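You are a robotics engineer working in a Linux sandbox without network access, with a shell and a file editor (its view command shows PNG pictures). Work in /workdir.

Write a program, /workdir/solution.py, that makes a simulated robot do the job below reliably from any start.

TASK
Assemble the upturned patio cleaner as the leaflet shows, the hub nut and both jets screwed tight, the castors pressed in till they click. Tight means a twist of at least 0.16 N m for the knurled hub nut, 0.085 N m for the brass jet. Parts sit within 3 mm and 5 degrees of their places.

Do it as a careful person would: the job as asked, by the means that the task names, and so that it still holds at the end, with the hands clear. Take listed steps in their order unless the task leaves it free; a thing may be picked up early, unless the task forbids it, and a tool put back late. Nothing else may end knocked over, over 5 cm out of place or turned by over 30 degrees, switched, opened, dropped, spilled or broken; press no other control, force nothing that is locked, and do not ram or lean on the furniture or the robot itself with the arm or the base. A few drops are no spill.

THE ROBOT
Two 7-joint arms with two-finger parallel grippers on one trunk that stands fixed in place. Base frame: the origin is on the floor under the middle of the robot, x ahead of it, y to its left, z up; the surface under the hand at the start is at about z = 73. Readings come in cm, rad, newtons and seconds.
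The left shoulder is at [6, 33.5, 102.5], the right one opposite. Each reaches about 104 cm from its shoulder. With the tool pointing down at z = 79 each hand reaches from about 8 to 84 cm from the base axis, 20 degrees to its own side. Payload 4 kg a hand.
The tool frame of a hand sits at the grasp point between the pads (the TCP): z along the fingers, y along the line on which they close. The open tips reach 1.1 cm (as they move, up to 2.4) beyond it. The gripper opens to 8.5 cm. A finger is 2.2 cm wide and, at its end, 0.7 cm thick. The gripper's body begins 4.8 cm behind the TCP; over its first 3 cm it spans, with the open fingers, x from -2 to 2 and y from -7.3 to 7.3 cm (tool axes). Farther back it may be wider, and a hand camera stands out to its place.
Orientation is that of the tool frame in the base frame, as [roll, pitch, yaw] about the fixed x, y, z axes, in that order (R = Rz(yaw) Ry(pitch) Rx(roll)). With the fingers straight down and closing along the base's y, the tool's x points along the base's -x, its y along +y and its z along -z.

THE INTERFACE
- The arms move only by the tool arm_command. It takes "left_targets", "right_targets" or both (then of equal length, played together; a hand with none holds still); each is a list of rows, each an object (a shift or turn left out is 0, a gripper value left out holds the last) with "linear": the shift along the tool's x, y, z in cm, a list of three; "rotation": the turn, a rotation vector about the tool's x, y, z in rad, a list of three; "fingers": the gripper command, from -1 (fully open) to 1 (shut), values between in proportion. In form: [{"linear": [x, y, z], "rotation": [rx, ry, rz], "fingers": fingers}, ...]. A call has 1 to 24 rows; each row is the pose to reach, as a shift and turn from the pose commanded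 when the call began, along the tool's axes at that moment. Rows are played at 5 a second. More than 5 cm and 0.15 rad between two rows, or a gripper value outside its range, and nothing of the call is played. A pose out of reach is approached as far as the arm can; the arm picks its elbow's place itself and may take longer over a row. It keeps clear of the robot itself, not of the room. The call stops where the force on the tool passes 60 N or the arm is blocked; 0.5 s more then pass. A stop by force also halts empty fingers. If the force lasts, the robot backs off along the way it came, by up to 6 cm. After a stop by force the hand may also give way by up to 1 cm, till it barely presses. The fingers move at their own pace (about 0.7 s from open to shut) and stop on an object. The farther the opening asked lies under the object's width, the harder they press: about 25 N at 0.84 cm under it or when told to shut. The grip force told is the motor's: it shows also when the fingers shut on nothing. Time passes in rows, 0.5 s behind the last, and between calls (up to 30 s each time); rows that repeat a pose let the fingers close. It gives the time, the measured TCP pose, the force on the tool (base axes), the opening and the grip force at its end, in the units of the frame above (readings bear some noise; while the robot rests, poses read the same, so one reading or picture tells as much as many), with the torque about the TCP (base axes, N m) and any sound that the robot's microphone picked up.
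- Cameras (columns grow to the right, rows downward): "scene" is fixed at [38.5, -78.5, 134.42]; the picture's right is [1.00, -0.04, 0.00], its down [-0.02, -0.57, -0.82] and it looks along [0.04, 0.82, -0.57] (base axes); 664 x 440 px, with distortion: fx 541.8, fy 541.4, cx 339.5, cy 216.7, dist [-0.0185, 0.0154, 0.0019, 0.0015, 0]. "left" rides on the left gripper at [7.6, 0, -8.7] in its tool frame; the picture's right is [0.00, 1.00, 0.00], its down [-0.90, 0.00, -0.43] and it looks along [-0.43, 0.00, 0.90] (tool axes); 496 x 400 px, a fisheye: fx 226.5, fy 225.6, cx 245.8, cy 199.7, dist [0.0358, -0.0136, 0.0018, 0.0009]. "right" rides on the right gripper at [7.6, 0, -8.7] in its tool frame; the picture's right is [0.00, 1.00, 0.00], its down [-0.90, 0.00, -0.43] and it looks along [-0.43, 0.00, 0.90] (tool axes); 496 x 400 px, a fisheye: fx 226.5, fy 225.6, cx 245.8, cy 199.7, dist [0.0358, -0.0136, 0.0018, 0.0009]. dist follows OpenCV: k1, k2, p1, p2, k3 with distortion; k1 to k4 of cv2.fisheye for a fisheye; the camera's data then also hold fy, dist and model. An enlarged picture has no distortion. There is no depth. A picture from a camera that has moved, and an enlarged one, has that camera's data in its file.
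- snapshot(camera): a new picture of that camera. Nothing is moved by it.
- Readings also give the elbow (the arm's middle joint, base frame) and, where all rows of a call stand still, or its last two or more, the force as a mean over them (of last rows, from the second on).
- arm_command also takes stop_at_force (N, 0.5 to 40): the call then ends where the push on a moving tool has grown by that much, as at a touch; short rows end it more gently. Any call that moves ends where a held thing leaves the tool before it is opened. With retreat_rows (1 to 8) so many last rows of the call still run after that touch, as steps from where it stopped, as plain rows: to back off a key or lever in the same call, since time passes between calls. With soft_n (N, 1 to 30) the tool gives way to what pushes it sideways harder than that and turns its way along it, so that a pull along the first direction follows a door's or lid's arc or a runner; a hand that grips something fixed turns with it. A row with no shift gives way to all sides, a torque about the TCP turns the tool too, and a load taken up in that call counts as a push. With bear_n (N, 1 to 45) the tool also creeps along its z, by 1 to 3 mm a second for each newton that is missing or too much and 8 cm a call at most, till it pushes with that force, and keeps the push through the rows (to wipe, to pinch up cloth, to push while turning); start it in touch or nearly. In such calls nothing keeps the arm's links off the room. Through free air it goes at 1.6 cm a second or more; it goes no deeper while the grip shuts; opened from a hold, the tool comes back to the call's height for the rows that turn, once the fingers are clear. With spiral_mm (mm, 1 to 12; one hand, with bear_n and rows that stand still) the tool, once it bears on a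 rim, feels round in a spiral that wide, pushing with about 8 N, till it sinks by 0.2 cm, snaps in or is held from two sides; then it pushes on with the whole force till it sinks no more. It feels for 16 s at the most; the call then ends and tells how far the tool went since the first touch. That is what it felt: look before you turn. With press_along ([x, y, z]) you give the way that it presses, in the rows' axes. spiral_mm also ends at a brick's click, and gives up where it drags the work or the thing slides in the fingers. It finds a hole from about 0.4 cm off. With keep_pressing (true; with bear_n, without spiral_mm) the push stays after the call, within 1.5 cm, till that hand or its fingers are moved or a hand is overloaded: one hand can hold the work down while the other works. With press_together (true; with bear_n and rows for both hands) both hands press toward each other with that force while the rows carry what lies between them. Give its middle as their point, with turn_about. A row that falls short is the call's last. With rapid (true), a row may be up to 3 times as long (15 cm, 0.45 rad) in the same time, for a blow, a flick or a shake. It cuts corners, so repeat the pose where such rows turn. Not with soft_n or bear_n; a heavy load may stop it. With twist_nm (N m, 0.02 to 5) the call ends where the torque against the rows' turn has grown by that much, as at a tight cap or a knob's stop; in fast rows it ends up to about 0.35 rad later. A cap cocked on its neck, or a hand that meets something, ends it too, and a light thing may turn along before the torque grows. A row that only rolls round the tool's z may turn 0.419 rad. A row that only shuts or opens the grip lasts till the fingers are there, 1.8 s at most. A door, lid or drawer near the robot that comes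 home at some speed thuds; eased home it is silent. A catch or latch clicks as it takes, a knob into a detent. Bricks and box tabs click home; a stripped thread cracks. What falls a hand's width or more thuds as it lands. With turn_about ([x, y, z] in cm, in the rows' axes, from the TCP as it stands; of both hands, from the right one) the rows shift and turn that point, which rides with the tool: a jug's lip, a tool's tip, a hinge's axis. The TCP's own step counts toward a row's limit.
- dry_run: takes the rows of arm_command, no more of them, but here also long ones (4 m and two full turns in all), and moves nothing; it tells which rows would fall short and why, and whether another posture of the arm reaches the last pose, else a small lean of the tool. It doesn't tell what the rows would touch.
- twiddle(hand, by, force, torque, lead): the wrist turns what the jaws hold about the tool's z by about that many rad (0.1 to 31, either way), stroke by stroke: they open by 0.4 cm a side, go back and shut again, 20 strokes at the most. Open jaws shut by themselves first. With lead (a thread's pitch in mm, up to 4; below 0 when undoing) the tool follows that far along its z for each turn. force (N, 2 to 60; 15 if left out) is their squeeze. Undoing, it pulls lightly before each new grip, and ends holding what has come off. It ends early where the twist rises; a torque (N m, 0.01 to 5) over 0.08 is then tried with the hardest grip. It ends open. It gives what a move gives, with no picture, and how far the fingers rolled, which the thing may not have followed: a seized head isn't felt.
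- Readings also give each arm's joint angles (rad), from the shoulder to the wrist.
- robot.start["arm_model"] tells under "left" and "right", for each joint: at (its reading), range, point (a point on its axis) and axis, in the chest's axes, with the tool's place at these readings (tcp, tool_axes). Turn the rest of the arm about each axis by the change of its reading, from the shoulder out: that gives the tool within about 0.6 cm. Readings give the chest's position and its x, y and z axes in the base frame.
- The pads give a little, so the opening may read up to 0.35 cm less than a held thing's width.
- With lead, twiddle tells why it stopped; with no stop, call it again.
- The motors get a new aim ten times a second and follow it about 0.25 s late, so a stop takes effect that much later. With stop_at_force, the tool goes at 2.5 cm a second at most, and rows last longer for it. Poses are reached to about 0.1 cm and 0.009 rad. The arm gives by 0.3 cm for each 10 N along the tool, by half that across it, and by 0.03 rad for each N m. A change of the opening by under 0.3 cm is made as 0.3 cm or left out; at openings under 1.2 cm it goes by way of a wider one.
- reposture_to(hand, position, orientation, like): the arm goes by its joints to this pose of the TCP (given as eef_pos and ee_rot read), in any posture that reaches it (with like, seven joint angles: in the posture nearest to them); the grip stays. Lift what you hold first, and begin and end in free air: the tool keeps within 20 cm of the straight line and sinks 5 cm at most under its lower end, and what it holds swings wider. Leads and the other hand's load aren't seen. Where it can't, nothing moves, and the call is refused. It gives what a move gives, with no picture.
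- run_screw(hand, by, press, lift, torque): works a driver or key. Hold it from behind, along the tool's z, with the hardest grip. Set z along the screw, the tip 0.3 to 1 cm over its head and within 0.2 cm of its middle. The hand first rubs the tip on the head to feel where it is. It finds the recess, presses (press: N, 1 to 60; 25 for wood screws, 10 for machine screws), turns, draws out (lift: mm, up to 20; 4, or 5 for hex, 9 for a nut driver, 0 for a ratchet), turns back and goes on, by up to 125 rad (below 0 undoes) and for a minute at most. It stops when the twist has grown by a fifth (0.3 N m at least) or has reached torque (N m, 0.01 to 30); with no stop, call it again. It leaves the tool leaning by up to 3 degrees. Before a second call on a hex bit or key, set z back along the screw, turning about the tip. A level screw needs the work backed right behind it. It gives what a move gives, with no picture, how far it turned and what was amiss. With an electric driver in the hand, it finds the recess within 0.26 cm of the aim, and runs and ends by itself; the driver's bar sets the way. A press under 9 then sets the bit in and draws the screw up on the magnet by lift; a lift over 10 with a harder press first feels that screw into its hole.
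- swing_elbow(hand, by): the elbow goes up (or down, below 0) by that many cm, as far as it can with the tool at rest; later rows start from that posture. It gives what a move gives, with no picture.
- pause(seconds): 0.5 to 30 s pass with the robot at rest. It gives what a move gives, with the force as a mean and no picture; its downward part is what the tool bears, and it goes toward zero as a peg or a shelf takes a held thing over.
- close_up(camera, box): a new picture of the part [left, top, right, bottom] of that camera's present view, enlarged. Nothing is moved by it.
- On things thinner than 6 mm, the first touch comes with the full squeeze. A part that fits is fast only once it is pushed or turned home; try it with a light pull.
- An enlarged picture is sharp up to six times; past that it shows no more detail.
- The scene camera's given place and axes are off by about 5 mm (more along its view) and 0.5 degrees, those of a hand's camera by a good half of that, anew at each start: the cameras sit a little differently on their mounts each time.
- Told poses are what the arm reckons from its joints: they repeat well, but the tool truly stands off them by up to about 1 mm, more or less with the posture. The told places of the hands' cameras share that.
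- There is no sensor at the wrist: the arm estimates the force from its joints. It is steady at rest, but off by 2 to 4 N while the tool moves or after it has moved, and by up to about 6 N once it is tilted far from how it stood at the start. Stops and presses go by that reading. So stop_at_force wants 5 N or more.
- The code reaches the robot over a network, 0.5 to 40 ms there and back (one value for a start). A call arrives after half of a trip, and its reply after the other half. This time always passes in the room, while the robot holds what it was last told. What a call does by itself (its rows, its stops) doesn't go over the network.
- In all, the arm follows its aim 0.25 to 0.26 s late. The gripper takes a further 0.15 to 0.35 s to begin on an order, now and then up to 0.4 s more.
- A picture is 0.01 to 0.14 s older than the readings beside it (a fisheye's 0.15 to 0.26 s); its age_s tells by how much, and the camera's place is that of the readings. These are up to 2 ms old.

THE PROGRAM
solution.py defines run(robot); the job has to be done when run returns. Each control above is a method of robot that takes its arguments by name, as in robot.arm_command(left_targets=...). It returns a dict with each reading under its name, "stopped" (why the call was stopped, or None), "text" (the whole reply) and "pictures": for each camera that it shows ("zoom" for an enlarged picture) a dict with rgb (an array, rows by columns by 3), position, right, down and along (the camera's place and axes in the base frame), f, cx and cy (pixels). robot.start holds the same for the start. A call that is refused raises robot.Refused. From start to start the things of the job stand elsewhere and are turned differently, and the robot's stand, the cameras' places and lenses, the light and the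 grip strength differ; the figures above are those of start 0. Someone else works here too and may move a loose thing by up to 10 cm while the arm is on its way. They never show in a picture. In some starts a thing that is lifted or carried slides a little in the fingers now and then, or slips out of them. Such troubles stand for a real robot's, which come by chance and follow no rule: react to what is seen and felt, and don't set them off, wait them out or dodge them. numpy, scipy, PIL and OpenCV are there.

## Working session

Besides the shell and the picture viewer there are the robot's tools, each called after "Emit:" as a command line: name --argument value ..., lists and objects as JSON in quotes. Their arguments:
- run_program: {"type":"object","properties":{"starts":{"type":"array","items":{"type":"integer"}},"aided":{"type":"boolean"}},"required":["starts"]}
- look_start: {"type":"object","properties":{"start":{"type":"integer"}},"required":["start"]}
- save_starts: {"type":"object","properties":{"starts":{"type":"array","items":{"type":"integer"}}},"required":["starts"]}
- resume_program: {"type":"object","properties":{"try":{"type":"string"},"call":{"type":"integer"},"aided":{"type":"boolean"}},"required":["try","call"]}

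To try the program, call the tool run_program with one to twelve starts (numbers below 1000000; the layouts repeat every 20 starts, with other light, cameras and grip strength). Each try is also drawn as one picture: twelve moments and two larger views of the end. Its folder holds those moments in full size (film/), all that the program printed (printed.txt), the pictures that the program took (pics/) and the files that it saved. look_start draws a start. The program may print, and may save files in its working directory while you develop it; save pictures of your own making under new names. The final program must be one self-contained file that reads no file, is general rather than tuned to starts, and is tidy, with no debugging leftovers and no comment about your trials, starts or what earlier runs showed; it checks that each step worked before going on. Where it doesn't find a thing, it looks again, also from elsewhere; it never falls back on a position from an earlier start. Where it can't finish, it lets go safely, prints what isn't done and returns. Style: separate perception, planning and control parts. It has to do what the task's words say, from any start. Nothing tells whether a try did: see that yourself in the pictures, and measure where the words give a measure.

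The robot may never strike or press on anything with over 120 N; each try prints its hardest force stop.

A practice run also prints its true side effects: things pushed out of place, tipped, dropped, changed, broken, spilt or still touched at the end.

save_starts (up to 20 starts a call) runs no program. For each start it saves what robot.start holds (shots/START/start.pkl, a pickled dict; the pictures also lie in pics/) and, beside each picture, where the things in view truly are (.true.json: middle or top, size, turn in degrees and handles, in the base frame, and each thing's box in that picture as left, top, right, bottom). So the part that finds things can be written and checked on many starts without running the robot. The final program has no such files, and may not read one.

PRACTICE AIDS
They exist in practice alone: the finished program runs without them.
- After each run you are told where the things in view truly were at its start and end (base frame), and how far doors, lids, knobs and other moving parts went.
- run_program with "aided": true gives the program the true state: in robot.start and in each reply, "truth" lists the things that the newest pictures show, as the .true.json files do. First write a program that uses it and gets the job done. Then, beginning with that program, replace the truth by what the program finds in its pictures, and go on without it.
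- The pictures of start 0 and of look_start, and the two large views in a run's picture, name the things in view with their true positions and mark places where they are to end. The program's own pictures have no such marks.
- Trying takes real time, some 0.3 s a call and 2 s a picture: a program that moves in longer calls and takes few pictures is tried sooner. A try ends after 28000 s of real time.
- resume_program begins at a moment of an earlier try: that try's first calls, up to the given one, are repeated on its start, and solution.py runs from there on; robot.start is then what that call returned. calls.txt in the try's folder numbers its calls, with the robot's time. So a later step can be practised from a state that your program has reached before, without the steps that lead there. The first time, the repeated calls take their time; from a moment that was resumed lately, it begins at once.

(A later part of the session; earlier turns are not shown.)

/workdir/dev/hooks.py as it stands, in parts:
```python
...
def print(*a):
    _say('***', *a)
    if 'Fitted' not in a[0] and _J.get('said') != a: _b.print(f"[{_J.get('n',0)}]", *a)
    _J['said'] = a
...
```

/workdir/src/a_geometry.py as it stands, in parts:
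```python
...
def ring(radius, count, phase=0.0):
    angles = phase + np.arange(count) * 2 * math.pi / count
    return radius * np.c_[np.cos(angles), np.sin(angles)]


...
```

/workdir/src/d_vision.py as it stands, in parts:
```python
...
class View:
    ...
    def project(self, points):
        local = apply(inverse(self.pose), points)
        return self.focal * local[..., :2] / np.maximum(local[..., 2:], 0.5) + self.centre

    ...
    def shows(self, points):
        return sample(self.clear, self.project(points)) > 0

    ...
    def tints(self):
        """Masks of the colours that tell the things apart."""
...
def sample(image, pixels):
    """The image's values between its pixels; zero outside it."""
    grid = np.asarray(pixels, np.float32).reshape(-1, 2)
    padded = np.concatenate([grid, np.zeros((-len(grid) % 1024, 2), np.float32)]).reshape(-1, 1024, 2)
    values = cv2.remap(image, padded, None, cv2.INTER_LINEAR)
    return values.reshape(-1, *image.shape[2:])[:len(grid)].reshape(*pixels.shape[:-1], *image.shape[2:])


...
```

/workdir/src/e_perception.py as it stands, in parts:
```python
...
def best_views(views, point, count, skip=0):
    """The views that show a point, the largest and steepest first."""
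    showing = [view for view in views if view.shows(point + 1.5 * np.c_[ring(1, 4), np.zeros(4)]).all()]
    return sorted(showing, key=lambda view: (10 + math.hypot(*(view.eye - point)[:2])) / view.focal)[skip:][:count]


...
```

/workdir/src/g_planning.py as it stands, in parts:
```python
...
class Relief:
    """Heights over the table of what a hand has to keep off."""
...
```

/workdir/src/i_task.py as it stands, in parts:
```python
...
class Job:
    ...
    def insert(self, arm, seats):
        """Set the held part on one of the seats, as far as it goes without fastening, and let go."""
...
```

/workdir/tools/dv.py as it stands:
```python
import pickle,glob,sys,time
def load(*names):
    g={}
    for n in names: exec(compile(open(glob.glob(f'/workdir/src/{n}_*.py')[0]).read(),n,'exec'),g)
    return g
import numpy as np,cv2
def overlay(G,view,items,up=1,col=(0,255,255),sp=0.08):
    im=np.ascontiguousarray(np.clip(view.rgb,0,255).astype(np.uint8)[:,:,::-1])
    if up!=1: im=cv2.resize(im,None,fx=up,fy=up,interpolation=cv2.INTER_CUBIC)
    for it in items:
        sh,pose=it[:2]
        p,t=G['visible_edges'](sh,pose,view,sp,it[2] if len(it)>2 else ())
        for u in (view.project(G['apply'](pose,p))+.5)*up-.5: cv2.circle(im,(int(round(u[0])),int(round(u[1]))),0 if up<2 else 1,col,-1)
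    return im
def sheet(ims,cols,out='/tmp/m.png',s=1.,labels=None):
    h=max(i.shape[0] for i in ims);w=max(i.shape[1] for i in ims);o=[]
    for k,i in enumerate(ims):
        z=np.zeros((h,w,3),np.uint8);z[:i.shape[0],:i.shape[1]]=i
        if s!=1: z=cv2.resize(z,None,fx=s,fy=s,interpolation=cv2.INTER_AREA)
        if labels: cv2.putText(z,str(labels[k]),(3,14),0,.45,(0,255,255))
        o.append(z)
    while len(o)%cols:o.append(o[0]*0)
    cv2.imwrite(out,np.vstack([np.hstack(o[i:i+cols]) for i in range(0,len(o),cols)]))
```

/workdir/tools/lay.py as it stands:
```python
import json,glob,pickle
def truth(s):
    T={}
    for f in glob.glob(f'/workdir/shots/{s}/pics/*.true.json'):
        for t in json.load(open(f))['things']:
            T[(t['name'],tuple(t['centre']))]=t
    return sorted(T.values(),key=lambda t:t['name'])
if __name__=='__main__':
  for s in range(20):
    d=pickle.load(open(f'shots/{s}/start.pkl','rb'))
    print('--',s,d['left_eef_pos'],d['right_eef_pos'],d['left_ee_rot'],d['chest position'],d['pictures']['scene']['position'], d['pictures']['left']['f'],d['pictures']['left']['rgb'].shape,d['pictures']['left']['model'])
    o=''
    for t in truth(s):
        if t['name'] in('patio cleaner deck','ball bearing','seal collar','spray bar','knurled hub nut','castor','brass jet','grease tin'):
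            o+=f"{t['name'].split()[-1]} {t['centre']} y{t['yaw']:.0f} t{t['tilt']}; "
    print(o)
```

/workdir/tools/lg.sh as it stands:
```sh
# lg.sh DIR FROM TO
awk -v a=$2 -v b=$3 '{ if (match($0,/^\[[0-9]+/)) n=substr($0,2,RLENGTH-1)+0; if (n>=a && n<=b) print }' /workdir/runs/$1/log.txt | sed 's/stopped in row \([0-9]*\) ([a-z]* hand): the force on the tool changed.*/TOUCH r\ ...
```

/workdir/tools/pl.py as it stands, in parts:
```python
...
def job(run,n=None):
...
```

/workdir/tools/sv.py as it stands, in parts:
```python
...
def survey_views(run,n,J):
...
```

Emit:
run_program --starts '[20,21,24,25,27,28]' --aided true

```text
start 20: the program ran to its end; ended at 581 s after 483 calls; force stops 0; side effects: none; picture: runs/020_start20/film.png
truly, at the start (base frame, cm): patio cleaner deck middle [41.2, 3.2, 75.9], turned 98.0 degrees; ball bearing middle [60.4, 9.0, 73.6], turned 40.0 degrees; seal collar middle [34.2, 20.8, 73.4], turned 63.0 degrees; spray bar middle [47.0, 21.3, 73.6], turned -2.0 degrees; knurled hub nut middle [38.1, 27.3, 73.7], turned -142.0 degrees; castor middle [30.8, -19.6, 74.0], turned -116.0 degrees; castor middle [62.2, -30.4, 74.0], turned 167.0 degrees; castor middle [59.3, -17.4, 74.1], turned 159.0 degrees; castor middle [42.2, -26.0, 74.0], turned 144.0 degrees; brass jet middle [60.4, -10.6, 73.8], turned 171.0 degrees; brass jet middle [60.0, -2.6, 73.8], turned 112.0 degrees; cup seal middle [49.8, -33.8, 73.4], turned -90.0 degrees; grease tin middle [53.5, 32.3, 73.8], turned -75.0 degrees; cup seal middle [42.9, -34.1, 73.4], turned -90.0 degrees; hollow dowel middle [56.5, -34.0, 73.6], turned -90.0 degrees; cup seal middle [36.8, -33.6, 73.4], turned -90.0 degrees
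truly, at the end (base frame, cm): patio cleaner deck middle [41.2, 3.1, 75.9], turned 98.0 degrees; ball bearing middle [41.2, 3.2, 74.8], turned 164.0 degrees; seal collar middle [41.2, 3.1, 75.9], turned 77.0 degrees; spray bar middle [46.6, 16.6, 73.6], turned -2.0 degrees; knurled hub nut middle [38.1, 27.3, 73.7], turned -142.0 degrees; castor middle [30.8, -19.6, 74.0], turned -116.0 degrees; castor middle [62.2, -30.4, 74.0], turned 167.0 degrees; castor middle [59.3, -17.4, 74.1], turned 159.0 degrees; castor middle [42.2, -26.0, 74.0], turned 144.0 degrees; brass jet middle [60.4, -10.6, 73.8], turned 171.0 degrees; brass jet middle [60.0, -2.6, 73.8], turned 112.0 degrees; alloy pump head middle [36.0, -57.0, 75.5], turned -90.0 degrees; brown mailer front wall middle [31.3, 51.5, 73.1], turned to 0.0 degrees (shut 90.0, open 0.0); brown mailer middle [38.7, 51.5, 73.1], turned -90.0 degrees; brown mailer right front ear middle [31.4, 41.0, 73.1], turned to -0.0 degrees (shut 90.0, open 0.0); seal retainer middle [36.5, -40.2, 73.5], turned -90.0 degrees
truly, parts that move: brown mailer right inner wall turns from 90 (shut) to 0 (open) degrees: -0 at the start, -0 to -0 on the way, -0 at the end; brown mailer right wall top turns from 90 (shut) to 0 (open) degrees: -0 at the start, -0 to -0 on the way, -0 at the end; brown mailer right outer wall turns from 90 (shut) to 0 (open) degrees: -0 at the start, -0 to -0 on the way, -0 at the end; brown mailer right front ear turns from 90 (shut) to 0 (open) degrees: -0 at the start, -0 to -0 on the way, -0 at the end; brown mailer right lid wing turns from 90 (shut) to 0 (open) degrees: 0 at the start, 0 to 0 on the way, 0 at the end; brown mailer right back ear turns from 90 (shut) to 0 (open) degrees: 0 at the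 start, 0 to 0 on the way, 0 at the end; brown mailer front wall turns from 90 (shut) to 0 (open) degrees: 0 at the start, 0 to 0 on the way, 0 at the end; brown mailer left front ear turns from 90 (shut) to 0 (open) degrees: -0 at the start, -0 to -0 on the way, -0 at the end
[79] Setback: the ball bearing left the fingers
[215] Setback: the spray bar left the fingers
[283] Setback: the spray bar isn't where it was seen
[414] Setback: no spray bar is to be seen
[483] Not done: spray bar, hub nut, brass jet, brass jet, castor, castor, castor, castor

start 21: the program crashed; ended at 771 s after 463 calls; force stops 0; side effects: none; picture: runs/020_start21/film.png
truly, at the start (base frame, cm): patio cleaner deck middle [48.0, 8.5, 75.9], turned -90.0 degrees; ball bearing middle [51.6, 25.3, 73.6], turned -64.0 degrees; seal collar middle [45.7, 41.0, 73.4], turned -101.0 degrees; spray bar middle [49.2, 31.8, 73.6], turned 2.0 degrees; knurled hub nut middle [37.6, 26.0, 73.7], turned -135.0 degrees; castor middle [36.1, -10.2, 74.3], turned -11.0 degrees; castor middle [33.3, -17.3, 74.0], turned -159.0 degrees; castor middle [30.8, -1.6, 74.0], turned -105.0 degrees; castor middle [59.1, -9.2, 74.2], turned 154.0 degrees; brass jet middle [32.1, 10.5, 73.8], turned 63.0 degrees; brass jet middle [50.2, -19.1, 73.8], turned -130.0 degrees; grease tin middle [53.5, 42.3, 73.8], turned -75.0 degrees; cup seal middle [42.9, -24.1, 73.4], turned -90.0 degrees; cup seal middle [49.8, -23.8, 73.4], turned -90.0 degrees; cup seal middle [36.8, -23.6, 73.4], turned -90.0 degrees; brown mailer right inner wall middle [38.7, 43.7, 73.1], turned to -0.0 degrees (shut 90.0, open 0.0)
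truly, at the end (base frame, cm): patio cleaner deck middle [48.0, 8.4, 75.9], turned -91.0 degrees; ball bearing middle [48.0, 8.4, 74.8], turned -4.0 degrees; seal collar middle [48.0, 8.4, 75.9], turned -129.0 degrees; spray bar middle [48.0, 8.4, 76.9], turned -91.0 degrees; knurled hub nut middle [48.0, 8.4, 78.3], turned -150.0 degrees; castor middle [36.1, -10.2, 74.3], turned -11.0 degrees; castor middle [33.3, -17.3, 74.0], turned -159.0 degrees; castor middle [30.8, -1.6, 74.0], turned -105.0 degrees; castor middle [59.1, -9.2, 74.2], turned 154.0 degrees; brass jet middle [32.1, 10.5, 73.8], turned 63.0 degrees; brass jet middle [49.1, -12.6, 73.8], turned -90.0 degrees; alloy pump head middle [36.0, -47.0, 75.5], turned -90.0 degrees; brown mailer right front ear middle [31.4, 51.0, 73.1], turned to -0.0 degrees (shut 90.0, open 0.0); brown mailer right outer wall middle [38.7, 49.8, 73.1], turned to -0.0 degrees (shut 90.0, open 0.0); brown mailer right wall top middle [38.7, 46.7, 73.1], turned to -0.0 degrees (shut 90.0, open 0.0); brown mailer right inner wall middle [38.7, 43.7, 73.1], turned to -0.0 degrees (shut 90.0, open 0.0)
truly, parts that move: brown mailer right inner wall turns from 90 (shut) to 0 (open) degrees: -0 at the start, -0 to -0 on the way, -0 at the end; brown mailer right wall top turns from 90 (shut) to 0 (open) degrees: -0 at the start, -0 to -0 on the way, -0 at the end; brown mailer right outer wall turns from 90 (shut) to 0 (open) degrees: -0 at the start, -0 to -0 on the way, -0 at the end; brown mailer right front ear turns from 90 (shut) to 0 (open) degrees: -0 at the start, -0 to -0 on the way, -0 at the end; brown mailer right back ear turns from 90 (shut) to 0 (open) degrees: 0 at the start, 0 to 0 on the way, 0 at the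 end; brown mailer right lid wing turns from 90 (shut) to 0 (open) degrees: 0 at the start, 0 to 0 on the way, 0 at the end; brown mailer front wall turns from 90 (shut) to 0 (open) degrees: 0 at the start, 0 to 0 on the way, 0 at the end
[80] Setback: the ball bearing left the fingers
[188] Setback: the fingers missed the blue collar
[400] Setback: the brass jet left the fingers
[463] Not done: brass jet, brass jet, castor, castor, castor, castor
Traceback (most recent call last):
  File "solution.py", line 2100, in run
    job.work()
    ~~~~~~~~^^
  File "solution.py", line 2075, in work
    self.advance(step)
    ~~~~~~~~~~~~^^^^^^
  File "solution.py", line 2212, in _advance
    _dump(job); return _adv(job, step)
                       ~~~~^^^^^^^^^^^
  File "solution.py", line 2025, in advance
    move, goals = self.choose(seats)
                  ~~~~~~~~~~~^^^^^^^
  File "solution.py", line 2119, in g
    r = f(*a, **k); after(r, *a, **k); return r
                    ~~~~~^^^^^^^^^^^^
  File "solution.py", line 2156, in _choose
    m = r[0]; _say('CHOOSE', m.part.kind.name, m.part.middle, m.arm.side, f'cost {m.cost:.2f} w{m.grasp.width:.2f} grasp {m.grasp.cost:.2f} spare {m.grasp.spare}', 'pick', _tilt(m.part.pose @ m.grasp.tool), 'place', _tilt(m.goal.pose @ m.grasp.tool), m.goal.pose[:3, 3], 'seat' if m.goal.seat else 'STOPOVER')
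                                                                                                                                                                            ~~~~~^^^^^^^^^^^^^^^^^^^^^^^^^^^^
  File "solution.py", line 2154, in _tilt
    def _tilt(T): return f"tilt {math.degrees(math.acos(-T[2,2])):.0f}{'u' if T[2,0]>0 else 'd'} camyaw {math.degrees(heading(T[:3,0])):.0f}"
                                              ~~~~~~~~~^^^^^^^^^
ValueError: math domain error

start 24: the program crashed; ended at 673 s after 289 calls; force stops 0; side effects: none; picture: runs/020_start24/film.png
truly, at the start (base frame, cm): patio cleaner deck middle [43.7, 8.4, 75.9], turned -90.0 degrees; ball bearing middle [35.4, 34.2, 73.6], turned -16.0 degrees; seal collar middle [40.4, 28.5, 73.4], turned 24.0 degrees; spray bar middle [27.9, 28.7, 73.6], turned -97.0 degrees; knurled hub nut middle [54.9, 34.0, 73.7], turned 27.0 degrees; castor middle [28.7, -8.4, 74.0], turned 135.0 degrees; castor middle [23.5, 5.6, 74.0], turned 126.0 degrees; castor middle [25.1, 14.2, 74.0], turned -141.0 degrees; castor middle [51.4, -6.5, 76.2], turned -67.0 degrees; brass jet middle [24.7, -1.8, 73.8], turned -9.0 degrees; brass jet middle [58.6, 5.1, 73.8], turned 33.0 degrees; grease tin middle [48.5, 42.3, 73.8], turned -75.0 degrees; brown mailer right lid wing middle [48.4, 51.8, 73.1], turned to 0.0 degrees (shut 90.0, open 0.0); brown mailer right inner wall middle [33.7, 43.7, 73.1], turned to -0.0 degrees (shut 90.0, open 0.0); cup seal middle [44.8, -23.8, 73.4], turned -90.0 degrees; brown mailer right back ear middle [41.0, 51.0, 73.1], turned to 0.0 degrees (shut 90.0, open 0.0)
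truly, at the end (base frame, cm): patio cleaner deck middle [43.8, 8.4, 75.9], turned -90.0 degrees; ball bearing middle [43.8, 8.4, 74.8], turned -19.0 degrees; seal collar middle [43.8, 8.4, 75.9], turned 11.0 degrees; spray bar middle [43.8, 8.4, 76.9], turned -92.0 degrees; knurled hub nut middle [43.8, 8.4, 78.3], turned -2.0 degrees; castor middle [28.7, -8.4, 74.0], turned 135.0 degrees; castor middle [23.5, 5.6, 74.0], turned 126.0 degrees; castor middle [25.1, 14.2, 74.0], turned -141.0 degrees; castor middle [51.4, -6.5, 76.2], turned -67.0 degrees; brass jet middle [43.5, 0.6, 77.7], turned -32.0 degrees; brass jet middle [58.6, 5.1, 73.8], turned 33.0 degrees; alloy pump head middle [31.0, -47.0, 75.5], turned -90.0 degrees; brown mailer right outer wall middle [33.7, 49.9, 73.1], turned to -0.0 degrees (shut 90.0, open 0.0); brown mailer right wall top middle [33.7, 46.7, 73.1], turned to -0.0 degrees (shut 90.0, open 0.0); brown mailer right front ear middle [26.4, 51.0, 73.1], turned to -0.0 degrees (shut 90.0, open 0.0); brown mailer right inner wall middle [33.7, 43.7, 73.1], turned to -0.0 degrees (shut 90.0, open 0.0)
truly, parts that move: brown mailer right lid wing turns from 90 (shut) to 0 (open) degrees: 0 at the start, 0 to 0 on the way, 0 at the end; brown mailer right inner wall turns from 90 (shut) to 0 (open) degrees: -0 at the start, -0 to -0 on the way, -0 at the end; brown mailer right back ear turns from 90 (shut) to 0 (open) degrees: 0 at the start, 0 to 0 on the way, 0 at the end; brown mailer right wall top turns from 90 (shut) to 0 (open) degrees: -0 at the start, -0 to -0 on the way, -0 at the end; brown mailer right outer wall turns from 90 (shut) to 0 (open) degrees: -0 at the start, -0 to -0 on the way, -0 at the end; brown mailer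 right front ear turns from 90 (shut) to 0 (open) degrees: -0 at the start, -0 to -0 on the way, -0 at the end
[289] Not done: brass jet, castor, castor, castor, castor
Traceback (most recent call last):
  File "solution.py", line 2100, in run
    job.work()
    ~~~~~~~~^^
  File "solution.py", line 2075, in work
    self.advance(step)
    ~~~~~~~~~~~~^^^^^^
  File "solution.py", line 2212, in _advance
    _dump(job); return _adv(job, step)
                       ~~~~^^^^^^^^^^^
  File "solution.py", line 2025, in advance
    move, goals = self.choose(seats)
                  ~~~~~~~~~~~^^^^^^^
  File "solution.py", line 2119, in g
    r = f(*a, **k); after(r, *a, **k); return r
                    ~~~~~^^^^^^^^^^^^
  File "solution.py", line 2156, in _choose
    m = r[0]; _say('CHOOSE', m.part.kind.name, m.part.middle, m.arm.side, f'cost {m.cost:.2f} w{m.grasp.width:.2f} grasp {m.grasp.cost:.2f} spare {m.grasp.spare}', 'pick', _tilt(m.part.pose @ m.grasp.tool), 'place', _tilt(m.goal.pose @ m.grasp.tool), m.goal.pose[:3, 3], 'seat' if m.goal.seat else 'STOPOVER')
                                                                                                                                                                            ~~~~~^^^^^^^^^^^^^^^^^^^^^^^^^^^^
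  File "solution.py", line 2154, in _tilt
    def _tilt(T): return f"tilt {math.degrees(math.acos(-T[2,2])):.0f}{'u' if T[2,0]>0 else 'd'} camyaw {math.degrees(heading(T[:3,0])):.0f}"
                                              ~~~~~~~~~^^^^^^^^^
ValueError: math domain error

start 25: the program ran to its end; ended at 1658 s after 928 calls; force stops 0; side effects: none; picture: runs/020_start25/film.png
truly, at the start (base frame, cm): patio cleaner deck middle [48.0, 8.5, 75.9], turned -90.0 degrees; ball bearing middle [63.3, 8.0, 73.6], turned 168.0 degrees; seal collar middle [66.8, 31.2, 73.4], turned -114.0 degrees; spray bar middle [36.7, 31.2, 73.6], turned 135.0 degrees; knurled hub nut middle [30.8, 16.1, 73.7], turned -38.0 degrees; castor middle [29.7, 1.6, 74.0], turned 16.0 degrees; castor middle [29.7, -8.9, 74.0], turned 10.0 degrees; castor middle [63.5, -8.4, 74.0], turned 111.0 degrees; castor middle [39.5, -6.1, 76.2], turned -112.0 degrees; brass jet middle [40.6, -16.0, 73.8], turned -20.0 degrees; brass jet middle [54.7, -14.9, 73.8], turned -122.0 degrees; cup seal middle [49.8, -23.8, 73.4], turned -90.0 degrees; hollow dowel middle [56.5, -24.0, 73.6], turned -90.0 degrees; cup seal middle [42.9, -24.1, 73.4], turned -90.0 degrees; seal retainer middle [49.7, -30.4, 73.5], turned -90.0 degrees; hollow dowel middle [56.5, -30.5, 73.6], turned -90.0 degrees
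truly, at the end (base frame, cm): patio cleaner deck middle [47.7, 8.3, 75.9], turned -84.0 degrees; ball bearing middle [47.7, 8.3, 74.8], turned 169.0 degrees; seal collar middle [47.7, 8.3, 75.9], turned -131.0 degrees; spray bar middle [47.7, 8.2, 76.9], turned 95.0 degrees; knurled hub nut middle [47.7, 8.3, 78.3], turned -9.0 degrees; castor middle [38.9, -3.2, 76.9], turned -83.0 degrees; castor middle [36.9, 16.5, 76.9], turned -84.0 degrees; castor middle [56.6, 18.5, 76.9], turned -85.0 degrees; castor middle [58.6, -1.2, 76.9], turned -83.0 degrees; brass jet middle [48.3, 0.5, 77.9], turned 149.0 degrees; brass jet middle [47.0, 16.0, 77.9], turned -86.0 degrees; alloy pump head middle [36.0, -47.0, 75.5], turned -90.0 degrees; brown mailer right front ear middle [31.4, 51.0, 73.1], turned to -0.0 degrees (shut 90.0, open 0.0); brown mailer right outer wall middle [38.7, 49.8, 73.1], turned to -0.0 degrees (shut 90.0, open 0.0); brown mailer right wall top middle [38.7, 46.7, 73.1], turned to -0.0 degrees (shut 90.0, open 0.0); brown mailer right inner wall middle [38.7, 43.7, 73.1], turned to -0.0 degrees (shut 90.0, open 0.0)
truly, parts that move: brown mailer right inner wall turns from 90 (shut) to 0 (open) degrees: -0 at the start, -0 to -0 on the way, -0 at the end; brown mailer right wall top turns from 90 (shut) to 0 (open) degrees: -0 at the start, -0 to -0 on the way, -0 at the end; brown mailer right outer wall turns from 90 (shut) to 0 (open) degrees: -0 at the start, -0 to -0 on the way, -0 at the end; brown mailer right front ear turns from 90 (shut) to 0 (open) degrees: -0 at the start, -0 to -0 on the way, -0 at the end; brown mailer right back ear turns from 90 (shut) to 0 (open) degrees: 0 at the start, 0 to 0 on the way, 0 at the end; brown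 mailer right lid wing turns from 90 (shut) to 0 (open) degrees: 0 at the start, 0 to 0 on the way, 0 at the end; brown mailer front wall turns from 90 (shut) to 0 (open) degrees: 0 at the start, 0 to 0 on the way, 0 at the end
[260] Setback: the brass jet's seat can't be made out
[337] Setback: the brass jet isn't where it was seen
[784] Setback: the castor left the fingers
[928] The patio cleaner is assembled.

start 27: the program ran to its end; ended at 548 s after 429 calls; force stops 0; side effects: none; picture: runs/020_start27/film.png
truly, at the start (base frame, cm): patio cleaner deck middle [44.5, 1.1, 75.9], turned -179.0 degrees; ball bearing middle [52.2, 17.9, 73.6], turned 92.0 degrees; seal collar middle [41.2, 18.2, 73.4], turned -121.0 degrees; spray bar middle [35.2, 24.5, 73.6], turned 177.0 degrees; knurled hub nut middle [26.0, -16.7, 73.7], turned -24.0 degrees; castor middle [45.3, -23.4, 74.0], turned -26.0 degrees; castor middle [48.3, -14.8, 74.0], turned -98.0 degrees; castor middle [25.7, -0.5, 74.0], turned -34.0 degrees; castor middle [56.5, -26.5, 74.0], turned -149.0 degrees; brass jet middle [33.3, -13.4, 73.8], turned 110.0 degrees; brass jet middle [26.9, -27.1, 73.8], turned 54.0 degrees; leaflet middle [71.4, -57.0, 86.3], turned -90.0 degrees; hollow dowel middle [51.5, -40.5, 73.6], turned -90.0 degrees; seal retainer middle [44.7, -40.4, 73.5], turned -90.0 degrees; hollow dowel middle [51.5, -34.0, 73.6], turned -90.0 degrees; cup seal middle [44.8, -33.8, 73.4], turned -90.0 degrees
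truly, at the end (base frame, cm): patio cleaner deck middle [44.5, 1.1, 75.9], turned -179.0 degrees; ball bearing middle [44.5, 1.2, 74.8], turned 88.0 degrees; seal collar middle [44.5, 1.2, 75.9], turned -142.0 degrees; spray bar middle [48.8, 24.6, 74.5], turned -68.0 degrees; knurled hub nut middle [26.0, -16.7, 73.7], turned -24.0 degrees; castor middle [45.3, -23.4, 74.0], turned -26.0 degrees; castor middle [48.3, -14.8, 74.0], turned -98.0 degrees; castor middle [25.7, -0.5, 74.0], turned -34.0 degrees; castor middle [56.5, -26.5, 74.0], turned -149.0 degrees; brass jet middle [33.3, -13.4, 73.8], turned 110.0 degrees; brass jet middle [26.9, -27.1, 73.8], turned 54.0 degrees; alloy pump head middle [31.0, -57.0, 75.5], turned -90.0 degrees; brown mailer middle [33.7, 51.5, 73.1], turned -90.0 degrees; brown mailer front wall middle [26.3, 51.5, 73.1], turned to 0.0 degrees (shut 90.0, open 0.0); seal retainer middle [31.5, -40.2, 73.5], turned -90.0 degrees; brown mailer back wall middle [41.1, 51.5, 73.1], turned to -0.0 degrees (shut 90.0, open 0.0)
truly, parts that move: brown mailer right inner wall turns from 90 (shut) to 0 (open) degrees: -0 at the start, -0 to -0 on the way, -0 at the end; brown mailer right wall top turns from 90 (shut) to 0 (open) degrees: -0 at the start, -0 to -0 on the way, -0 at the end; brown mailer right front ear turns from 90 (shut) to 0 (open) degrees: -0 at the start, -0 to -0 on the way, -0 at the end; brown mailer right outer wall turns from 90 (shut) to 0 (open) degrees: -0 at the start, -0 to -0 on the way, -0 at the end; brown mailer right lid wing turns from 90 (shut) to 0 (open) degrees: 0 at the start, 0 to 0 on the way, 0 at the end; brown mailer right back ear turns from 90 (shut) to 0 (open) degrees: 0 at the start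, 0 to 0 on the way, 0 at the end; brown mailer front wall turns from 90 (shut) to 0 (open) degrees: 0 at the start, 0 to 0 on the way, 0 at the end; brown mailer back wall turns from 90 (shut) to 0 (open) degrees: -0 at the start, -0 to -0 on the way, -0 at the end
[155] Setback: the spray bar isn't where it was seen
[360] Setback: no spray bar is to be seen
[429] Not done: spray bar, hub nut, brass jet, brass jet, castor, castor, castor, castor

start 28: the program ran to its end; ended at 1369 s after 687 calls; force stops 0; side effects: none; picture: runs/020_start28/film.png
truly, at the start (base frame, cm): patio cleaner deck middle [49.8, -5.7, 75.9], turned -90.0 degrees; ball bearing middle [52.8, 17.2, 73.6], turned 22.0 degrees; seal collar middle [36.5, 9.4, 73.4], turned 78.0 degrees; spray bar middle [36.5, 19.0, 73.6], turned 176.0 degrees; knurled hub nut middle [51.1, 9.1, 73.7], turned -73.0 degrees; castor middle [45.0, -20.0, 74.0], turned -103.0 degrees; castor middle [32.4, -11.9, 74.0], turned -43.0 degrees; castor middle [63.0, -31.8, 74.0], turned 172.0 degrees; castor middle [30.4, -24.0, 74.0], turned -108.0 degrees; brass jet middle [62.1, -20.5, 73.8], turned -87.0 degrees; brass jet middle [32.6, -18.6, 73.8], turned 67.0 degrees; grease tin middle [53.5, 27.3, 73.8], turned -75.0 degrees; brown mailer right inner wall middle [38.7, 28.7, 73.1], turned to -0.0 degrees (shut 90.0, open 0.0); brown mailer right wall top middle [38.7, 31.7, 73.1], turned to -0.0 degrees (shut 90.0, open 0.0); brown mailer right lid wing middle [53.4, 36.8, 73.1], turned to 0.0 degrees (shut 90.0, open 0.0); brown mailer right back ear middle [46.0, 36.0, 73.1], turned to 0.0 degrees (shut 90.0, open 0.0)
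truly, at the end (base frame, cm): patio cleaner deck middle [49.8, -5.8, 75.9], turned -90.0 degrees; ball bearing middle [49.8, -5.8, 74.8], turned 21.0 degrees; seal collar middle [49.8, -5.8, 75.9], turned 53.0 degrees; spray bar middle [49.8, -5.8, 76.9], turned 90.0 degrees; knurled hub nut middle [49.8, -5.8, 78.3], turned -87.0 degrees; castor middle [39.9, 3.5, 76.9], turned -90.0 degrees; castor middle [59.7, 3.5, 76.9], turned -90.0 degrees; castor middle [39.9, -16.3, 76.9], turned -90.0 degrees; castor middle [59.7, -16.3, 76.9], turned -90.0 degrees; brass jet middle [49.8, -13.6, 77.9], turned 173.0 degrees; brass jet middle [49.8, 2.0, 77.9], turned -165.0 degrees; alloy pump head middle [36.0, -62.0, 75.5], turned -90.0 degrees; brown mailer front wall middle [31.3, 46.5, 73.1], turned to 0.0 degrees (shut 90.0, open 0.0); seal retainer middle [36.5, -45.2, 73.5], turned -90.0 degrees; brown mailer left front ear middle [31.4, 57.0, 73.1], turned to -0.0 degrees (shut 90.0, open 0.0); brown mailer middle [38.7, 46.5, 73.1], turned -90.0 degrees
truly, parts that move: brown mailer right inner wall turns from 90 (shut) to 0 (open) degrees: -0 at the start, -0 to -0 on the way, -0 at the end; brown mailer right wall top turns from 90 (shut) to 0 (open) degrees: -0 at the start, -0 to -0 on the way, -0 at the end; brown mailer right lid wing turns from 90 (shut) to 0 (open) degrees: 0 at the start, 0 to 0 on the way, 0 at the end; brown mailer right back ear turns from 90 (shut) to 0 (open) degrees: 0 at the start, 0 to 0 on the way, 0 at the end; brown mailer right outer wall turns from 90 (shut) to 0 (open) degrees: -0 at the start, -0 to -0 on the way, -0 at the end; brown mailer right front ear turns from 90 (shut) to 0 (open) degrees: -0 at the start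, -0 to -0 on the way, -0 at the end; brown mailer front wall turns from 90 (shut) to 0 (open) degrees: 0 at the start, 0 to 0 on the way, 0 at the end; brown mailer left front ear turns from 90 (shut) to 0 (open) degrees: -0 at the start, -0 to -0 on the way, -0 at the end
[687] The patio cleaner is assembled.
```

```bash
cd /workdir; sed -i 's/math.acos(-T\[2,2\])/math.acos(min(1, -T[2,2]))/' dev/hooks.py; sh tools/lg.sh 020_start20 200 420 170 | grep -v "castor\|jet\|nut\|^\[[0-9]*\] seat"; echo; sh tools/lg.sh 020_start27 140 370 170| grep -v "castor\|jet\|nut\|^\[[0-9]*\] seat"; cat > /tmp/t.py <<'E'
import sys; sys.path.insert(0,'/workdir/tools')
from sv import *
import dv,pl
ims=[]
for run,n,p in [('020_start20',410,(46.6,16.6,73.6)),('020_start27',355,(48.8,24.6,74.5))]:
    J=job(run,n); b=J.bench; wide,close=survey_views(run,n,J); p=np.array(p)
    for v in best_views(wide,p,2):
        c=v.project(p).astype(int); im=v.rgb[:,:,::-1]
        ims.append(np.pad(im,((160,160),(160,160),(0,0)))[c[1]:c[1]+320,c[0]:c[0]+320])
dv.sheet(ims,4)
E
python3 /tmp/t.py
```

```text
[202] stance blue collar [-0.03 -0.02 0.01] lean 0.017 yaw -91 s0.86
[202] *** Fitted: blue collar
[202] CHOOSE spray bar [46.94 21.27 73.59] left cost 1.33 w2.28 grasp 1.14 spare 1.4 pick tilt 0d camyaw 178 place tilt 0u camyaw -82 [41.31 3.17 76.25] seat
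[207] part spray bar s0.66 [ 0.2 0.05 -0.02 -0. 0. -0. ]
[211] part spray bar s0.62 [-0.04 -0.01 -0.02 0. -0. 0. ]
[215] TRUE spray bar [46.6 16.6 73.6] -2.0 tilt 180
[215] {} [47.13, 21.31, 85.19] F [-0.9, 0.2, 0.3] gap 0.0 stopped in row 6 (left hand): the held thing left the tool; the commanded pose is now the measured one
[215] *** Setback: the spray bar left the fingers
[276] survey True votes 0.32 
 deck 41.2,3.1,75.7 98 s0.71 
 spray bar 46.4,16.5,73.6 -0 s0.46 
[276] CHOOSE spray bar [46.37 16.54 73.6 ] left cost 3.88 w1.94 grasp 1.82 spare 1.4 pick tilt 0d camyaw -15 place tilt 0d camyaw -15 [53. 27. 73.] STOPOVER
[283] part spray bar s0.46 [0. 0. 0. 0. 0. 0.]
[283] *** Setback: the spray bar isn't where it was seen
[342] survey True votes 0.38 
 deck 41.2,3.1,75.7 98 s0.73 
 spray bar 46.7,16.9,73.6 177 s0.24 
[342] CHOOSE spray bar [46.65 16.94 73.59] left cost 3.86 w1.93 grasp 1.85 spare 1.4 pick tilt 0u camyaw 0 place tilt 0u camyaw -57 [53. 27. 73.] STOPOVER
[349] part spray bar s0.24 [0. 0. 0. 0. 0. 0.]
[349] *** Setback: the spray bar isn't where it was seen
[409] survey True votes 0.44 
 deck 41.2,3.1,75.8 98 s0.73 
[414] stance spray bar [-0.03 0.02 -0.11] lean 0.016 yaw 3 s0.00
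[414] *** Setback: no spray bar is to be seen

[140] part spray bar s0.70 [ 0.01 -0.02 -0. 0. 0. -0. ]
[144] TRUE spray bar [36.8 25.4 78.6] 170.0 tilt 36
[145] TRUE spray bar [40.8 23. 78.6] -129.0 tilt 36
[146] TRUE spray bar [48.4 25.8 78.6] -68.0 tilt 36
[148] {'sf': 8.0} [46.24, 31.55, 77.3] F [1.5, 0.2, 0.1] gap 2.01 TOUCH r2
[149] TRUE spray bar [48.8 24.6 74.5] -68.0 tilt 6
[150] CHOOSE spray bar [50. 25. 73.6] left cost 1.29 w2.28 grasp 1.14 spare 1.4 pick tilt 0d camyaw -60 place tilt 0u camyaw -179 [44.45 1.1 76.29] seat
[155] part spray bar s1.00 [0. 0. 0. 0. 0. 0.]
[155] *** Setback: the spray bar isn't where it was seen
[216] survey True votes 0.36 
 deck 44.4,1.2,75.8 1 s0.68 
 spray bar 48.8,24.5,73.6 113 s0.33 
[216] CHOOSE spray bar [48.77 24.47 73.59] left cost 1.83 w2.28 grasp 1.16 spare 1.4 pick tilt 0u camyaw 113 place tilt 1d camyaw 1 [44.44 1.18 76.25] seat
[223] part spray bar s0.52 [ 0.29 0.01 0. 0.03 0.01 -0.03]
[227] part spray bar s0.52 [0. 0. 0. 0. 0. 0.]
[227] *** Setback: the spray bar isn't where it was seen
[290] survey True votes 0.4 
 deck 44.5,1.1,75.9 1 s0.67 
 spray bar 48.8,24.6,73.6 113 s0.16 
[290] CHOOSE spray bar [48.79 24.62 73.61] right cost 2.02 w2.28 grasp 1.53 spare 1.4 pick tilt 14d camyaw -67 place tilt 14d camyaw 1 [44.49 1.15 76.35] seat
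[294] part spray bar s0.16 [0. 0. 0. 0. 0. 0.]
[294] *** Setback: the spray bar isn't where it was seen
[355] survey True votes 0.45 
 deck 44.5,1.1,75.9 1 s0.70 
[360] stance spray bar [-0.01 -0.04 -0.09] lean 0.008 yaw -1 s0.20
[360] *** Setback: no spray bar is to be seen
```

View /tmp/m.png

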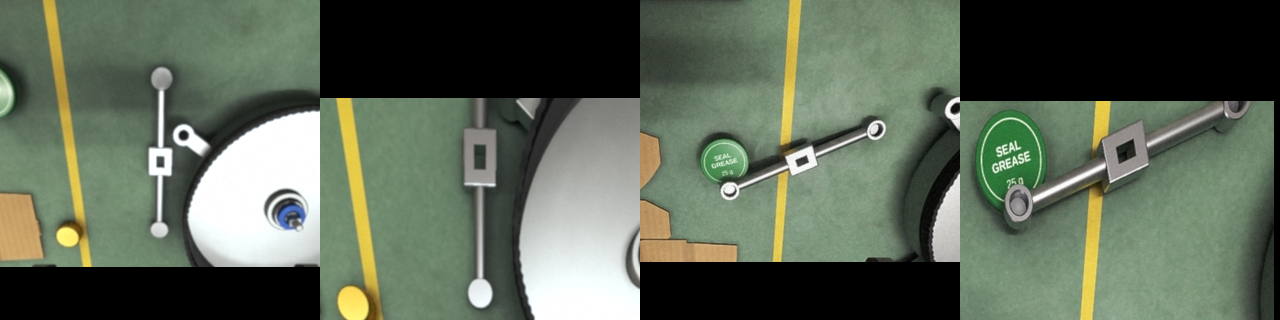

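```bash
cd /workdir; sh tools/lg.sh 020_start27 125 141 190 | grep CHOOSE; sh tools/lg.sh 020_start21 170 190 170| grep -v "^ [a-z]"; sh tools/lg.sh 020_start25 236 340 170 | grep -v "^ [a-z]"; cat > /tmp/t.py <<'E'
import sys; sys.path.insert(0,'/workdir/tools')
from sv import *
import dv,pl
ims=[]
for run,n in [('020_start27',66),('020_start20',66),('020_start21',66)]:
    J=job(run,n); b=J.bench
    R=Relief(b.things,b.clutter); H=np.maximum(R.tight,b.clutter)
    im=cv2.applyColorMap((np.sqrt(np.clip(H,0,12)/12)*255).astype(np.uint8),cv2.COLORMAP_JET)[50:430,100:620][::-1,::-1]
    ims.append(np.ascontiguousarray(im))
dv.sheet(ims,3,s=0.85)
E
python3 /tmp/t.py
```

```text
[128] CHOOSE spray bar [35.37 24.55 73.59] left cost 4.16 w1.93 grasp 1.95 spare 1.4 pick tilt 0d camyaw 180 place tilt 0u camyaw -57 [50. 25. 73.] STOPOVER
[170] {'bear_n': 15.0} [48.02, 8.46, 77.22] F [-4.2, 7.4, 13.1] gap 3.19 
[170] release [ 0.05 -0.03 -0.06] F [-4.2, 7.4, 13.1]
[171] TRUE ball bearing [48. 8.5 74.8] -2.0 tilt 180
[175] seat s0.88 [-0. -0.01 0.04 -0. -0. 0. ] deckz 73.07 | deck s0.65 [0.01 0. 0.01 0. ] play 0.0
[175] stance ball bearing [-0.03 -0.01 -0.02] lean 0.006 yaw -135 s0.92
[175] *** Fitted: ball bearing
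[175] CHOOSE blue collar [45.75 40.88 73.39] left cost 0.63 w2.80 grasp 1.05 spare 1.4 pick tilt 0u camyaw -47 place tilt 0u camyaw -90 [47.97 8.42 75.55] seat
[181] part blue collar s0.95 [-0.05 -0.03 -0. 0. 0. 0. ]
[185] part blue collar s0.95 [-0.04 0.03 -0. 0. 0. -0.01]
[186] TRUE seal collar [43.4 34.8 73.4] -98.0 tilt 0
[188] *** Setback: the fingers missed the blue collar
[236] part brass jet s0.85 [ 0.05 -0.07 0. 0. 0. 0. ]
[240] part brass jet s0.79 [-0.05 0.05 -0.01 0. 0. -0. ]
[252] held s0.72 [ 0.24 -0. 0.55 -0.37 0.29 0.38] gap [1.6]
[254] seat s0.77 [ 0.01 0.03 -0. 0. -0. 0.01] deckz 72.99 | deck s0.83 [ 0.01 0. -0. 0. ] play -0.2
[258] held s0.67 [ 0.08 0.04 -0.03 -0. 0. 0.01] gap [1.6]
[260] seat s0.38 [-0.09 0.29 -0.01 -0. -0. -0. ] deckz 72.97 | deck s0.70 [-0.02 -0.05 -0. -0. ] play 0.2
[260] seat s0.38 [-0.09 0.29 -0. -0. -0. -0.01] deckz 72.98 | deck s0.70 [-0.02 -0.05 -0. -0. ] play 0.2
[260] *** Setback: the brass jet's seat can't be made out
[320] seat s0.63 [-0. -0.04 -0.04 -0. 0.01 0. ] deckz 72.98 | deck s0.70 [-0.02 -0.05 -0. -0. ] play 0.2
[320] seat s0.62 [ 0.04 0.08 0.06 -0.01 -0. -0. ] deckz 73.08 | deck s0.70 [-0.02 -0.05 -0. -0. ] play 0.2
[320] seat s0.67 [ 0.01 -0.06 0.04 0. -0. 0. ] deckz 73.06 | deck s0.70 [-0.02 -0.05 -0. -0. ] play 0.2
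[320] survey True votes 0.54 
[329] {'sf': 8.0} [53.46, -12.99, 77.9] F [1.0, 3.0, 2.2] gap 1.6 TOUCH r2
[330] TRUE brass jet [ 51.8 -13.6 73.8] 70.0 tilt 90
[331] CHOOSE brass jet [ 54.63 -14.78 73.79] left cost 1.90 w1.85 grasp 1.17 spare 1.4 pick tilt 35d camyaw 148 place tilt 55u camyaw -90 [47.97 0.72 76.78] seat
[337] part brass jet s1.00 [0. 0. 0. 0. 0. 0.]
[337] *** Setback: the brass jet isn't where it was seen
```

View /tmp/m.png

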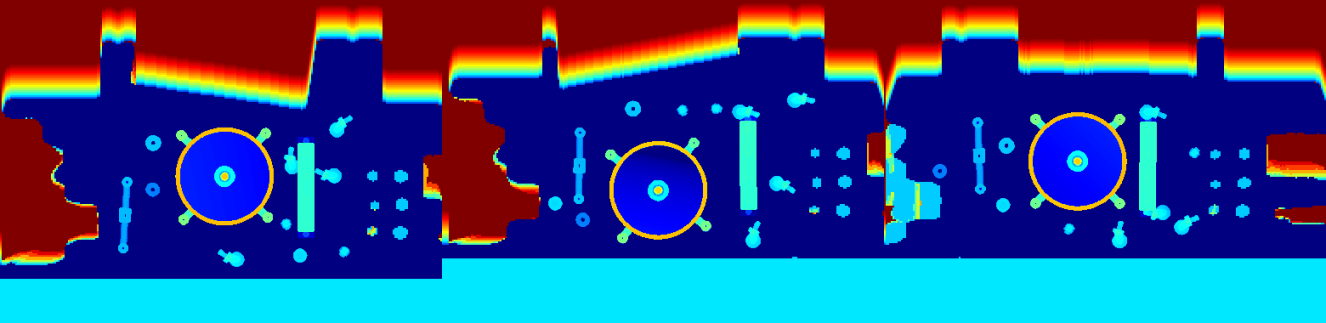

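```bash
cd /workdir; cat > /tmp/t.py <<'E'
import sys; sys.path.insert(0,'/workdir/tools')
from sv import *
import dv,pl
from lay import truth
ims=[]
for run,n in [('020_start27',66),('020_start20',66),('020_start21',66),('020_start28',66)]:
    J=job(run,n); b=J.bench; wide,close=survey_views(run,n,J)
    T=truth(int(run.split('start')[1])%20); tin=np.array([t['centre'] for t in T if t['name']=='grease tin'][0],float); tin[2]=74.7
    def col(v,P):
        c=sample(v.rgb.astype(np.float32),v.project(P)); L=np.log(c+12); return np.median(c,0), np.median(L[:,0]-L[:,1]).round(2), np.median(L[:,2]-L[:,1]).round(2), sample(v.tints['table'],v.project(P)).mean().round(2)
    for v in wide:
        if v.shows(tin[None]).all():
            print(run,v.eye,'tin',*col(v,tin+np.c_[ring(1.7,30),np.zeros(30)]),'table',*col(v,tin+np.c_[ring(5,30),np.full(30,-1.7)]))
    m=tin+(-15,8,-1.6)
    for v in wide:
        if v.shows(m[None]).all(): print('   mailer',*col(v,m+np.c_[ring(2,30),np.zeros(30)]))
E
python3 /tmp/t.py
```

```text
Traceback (most recent call last):
  File "/tmp/t.py", line 8, in <module>
    T=truth(int(run.split('start')[1])%20); tin=np.array([t['centre'] for t in T if t['name']=='grease tin'][0],float); tin[2]=74.7
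                                                         ~~~~~~~~~~~~~~~~~~~~~~~~~~~~~~~~~~~~~~~~~~~~~~~~~~~^^^
IndexError: list index out of range
```

```bash
cd /workdir; sed -i "s/tin=np.array(\[t\['centre'\] for t in T if t\['name'\]=='grease tin'\]\[0\],float)/tin=np.array({'7':(48.5,32.3,0),'0':(53.5,32.3,0),'1':(53.5,42.3,0),'8':(53.5,27.3,0)}[run[-1]])/" /tmp/t.py; python3 /tmp/t.py
```

```text
020_start27 [ 34.62  31.25 106.2 ] tin [ 44.19 118.29  56.36] -0.84 -0.64 0.0 table [112.12 138.47 112.31] -0.18 -0.19 0.77
020_start27 [ 58.57  31.24 106.29] tin [ 86.24 148.67  92.78] -0.49 -0.43 0.23 table [124.26 146.57 122.16] -0.15 -0.17 1.0
020_start27 [ 58.59  11.25 106.26] tin [54.21 92.27 59.83] -0.47 -0.37 0.13 table [80.07 94.33 78.95] -0.15 -0.16 1.0
   mailer [156.29 116.72  79.99] 0.25 -0.35 0.0
020_start20 [ 58.86  30.97 106.67] tin [ 77.41 142.23  85.38] -0.52 -0.44 0.23 table [111.03 135.1  108.14] -0.17 -0.19 1.0
020_start20 [ 58.85  10.95 106.66] tin [ 97.62 154.57 102.68] -0.42 -0.38 0.33 table [102.42 123.94  99.05] -0.17 -0.19 0.77
   mailer [197.21 158.84 103.59] 0.2 -0.4 0.0
   mailer [208.23 170.69 109.8 ] 0.19 -0.4 0.0
   mailer [195.86 157.67 102.3 ] 0.2 -0.39 0.0
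020_start21 [ 58.9   30.98 106.75] tin [150.27 175.78 139.58] -0.13 -0.21 0.97 table [ 95.55 109.58  85.12] -0.12 -0.22 1.0
   mailer [201.34 159.15  98.68] 0.22 -0.44 0.0
   mailer [188.17 148.88  91.64] 0.22 -0.43 0.0
020_start28 [ 59.26  31.07 107.02] tin [236.58 246.35 237.39] -0.04 -0.04 0.33 table [132.84 155.31 125.97] -0.14 -0.19 1.0
020_start28 [ 59.26  11.06 107.02] tin [100.09 143.73  89.17] -0.32 -0.42 0.57 table [ 97.49 113.56  89.69] -0.13 -0.22 1.0
   mailer [209.71 168.41 107.73] 0.21 -0.4 0.0
   mailer [218.61 177.87 116.08] 0.19 -0.39 0.0
   mailer [191.61 144.89  90.28] 0.25 -0.42 0.0
```

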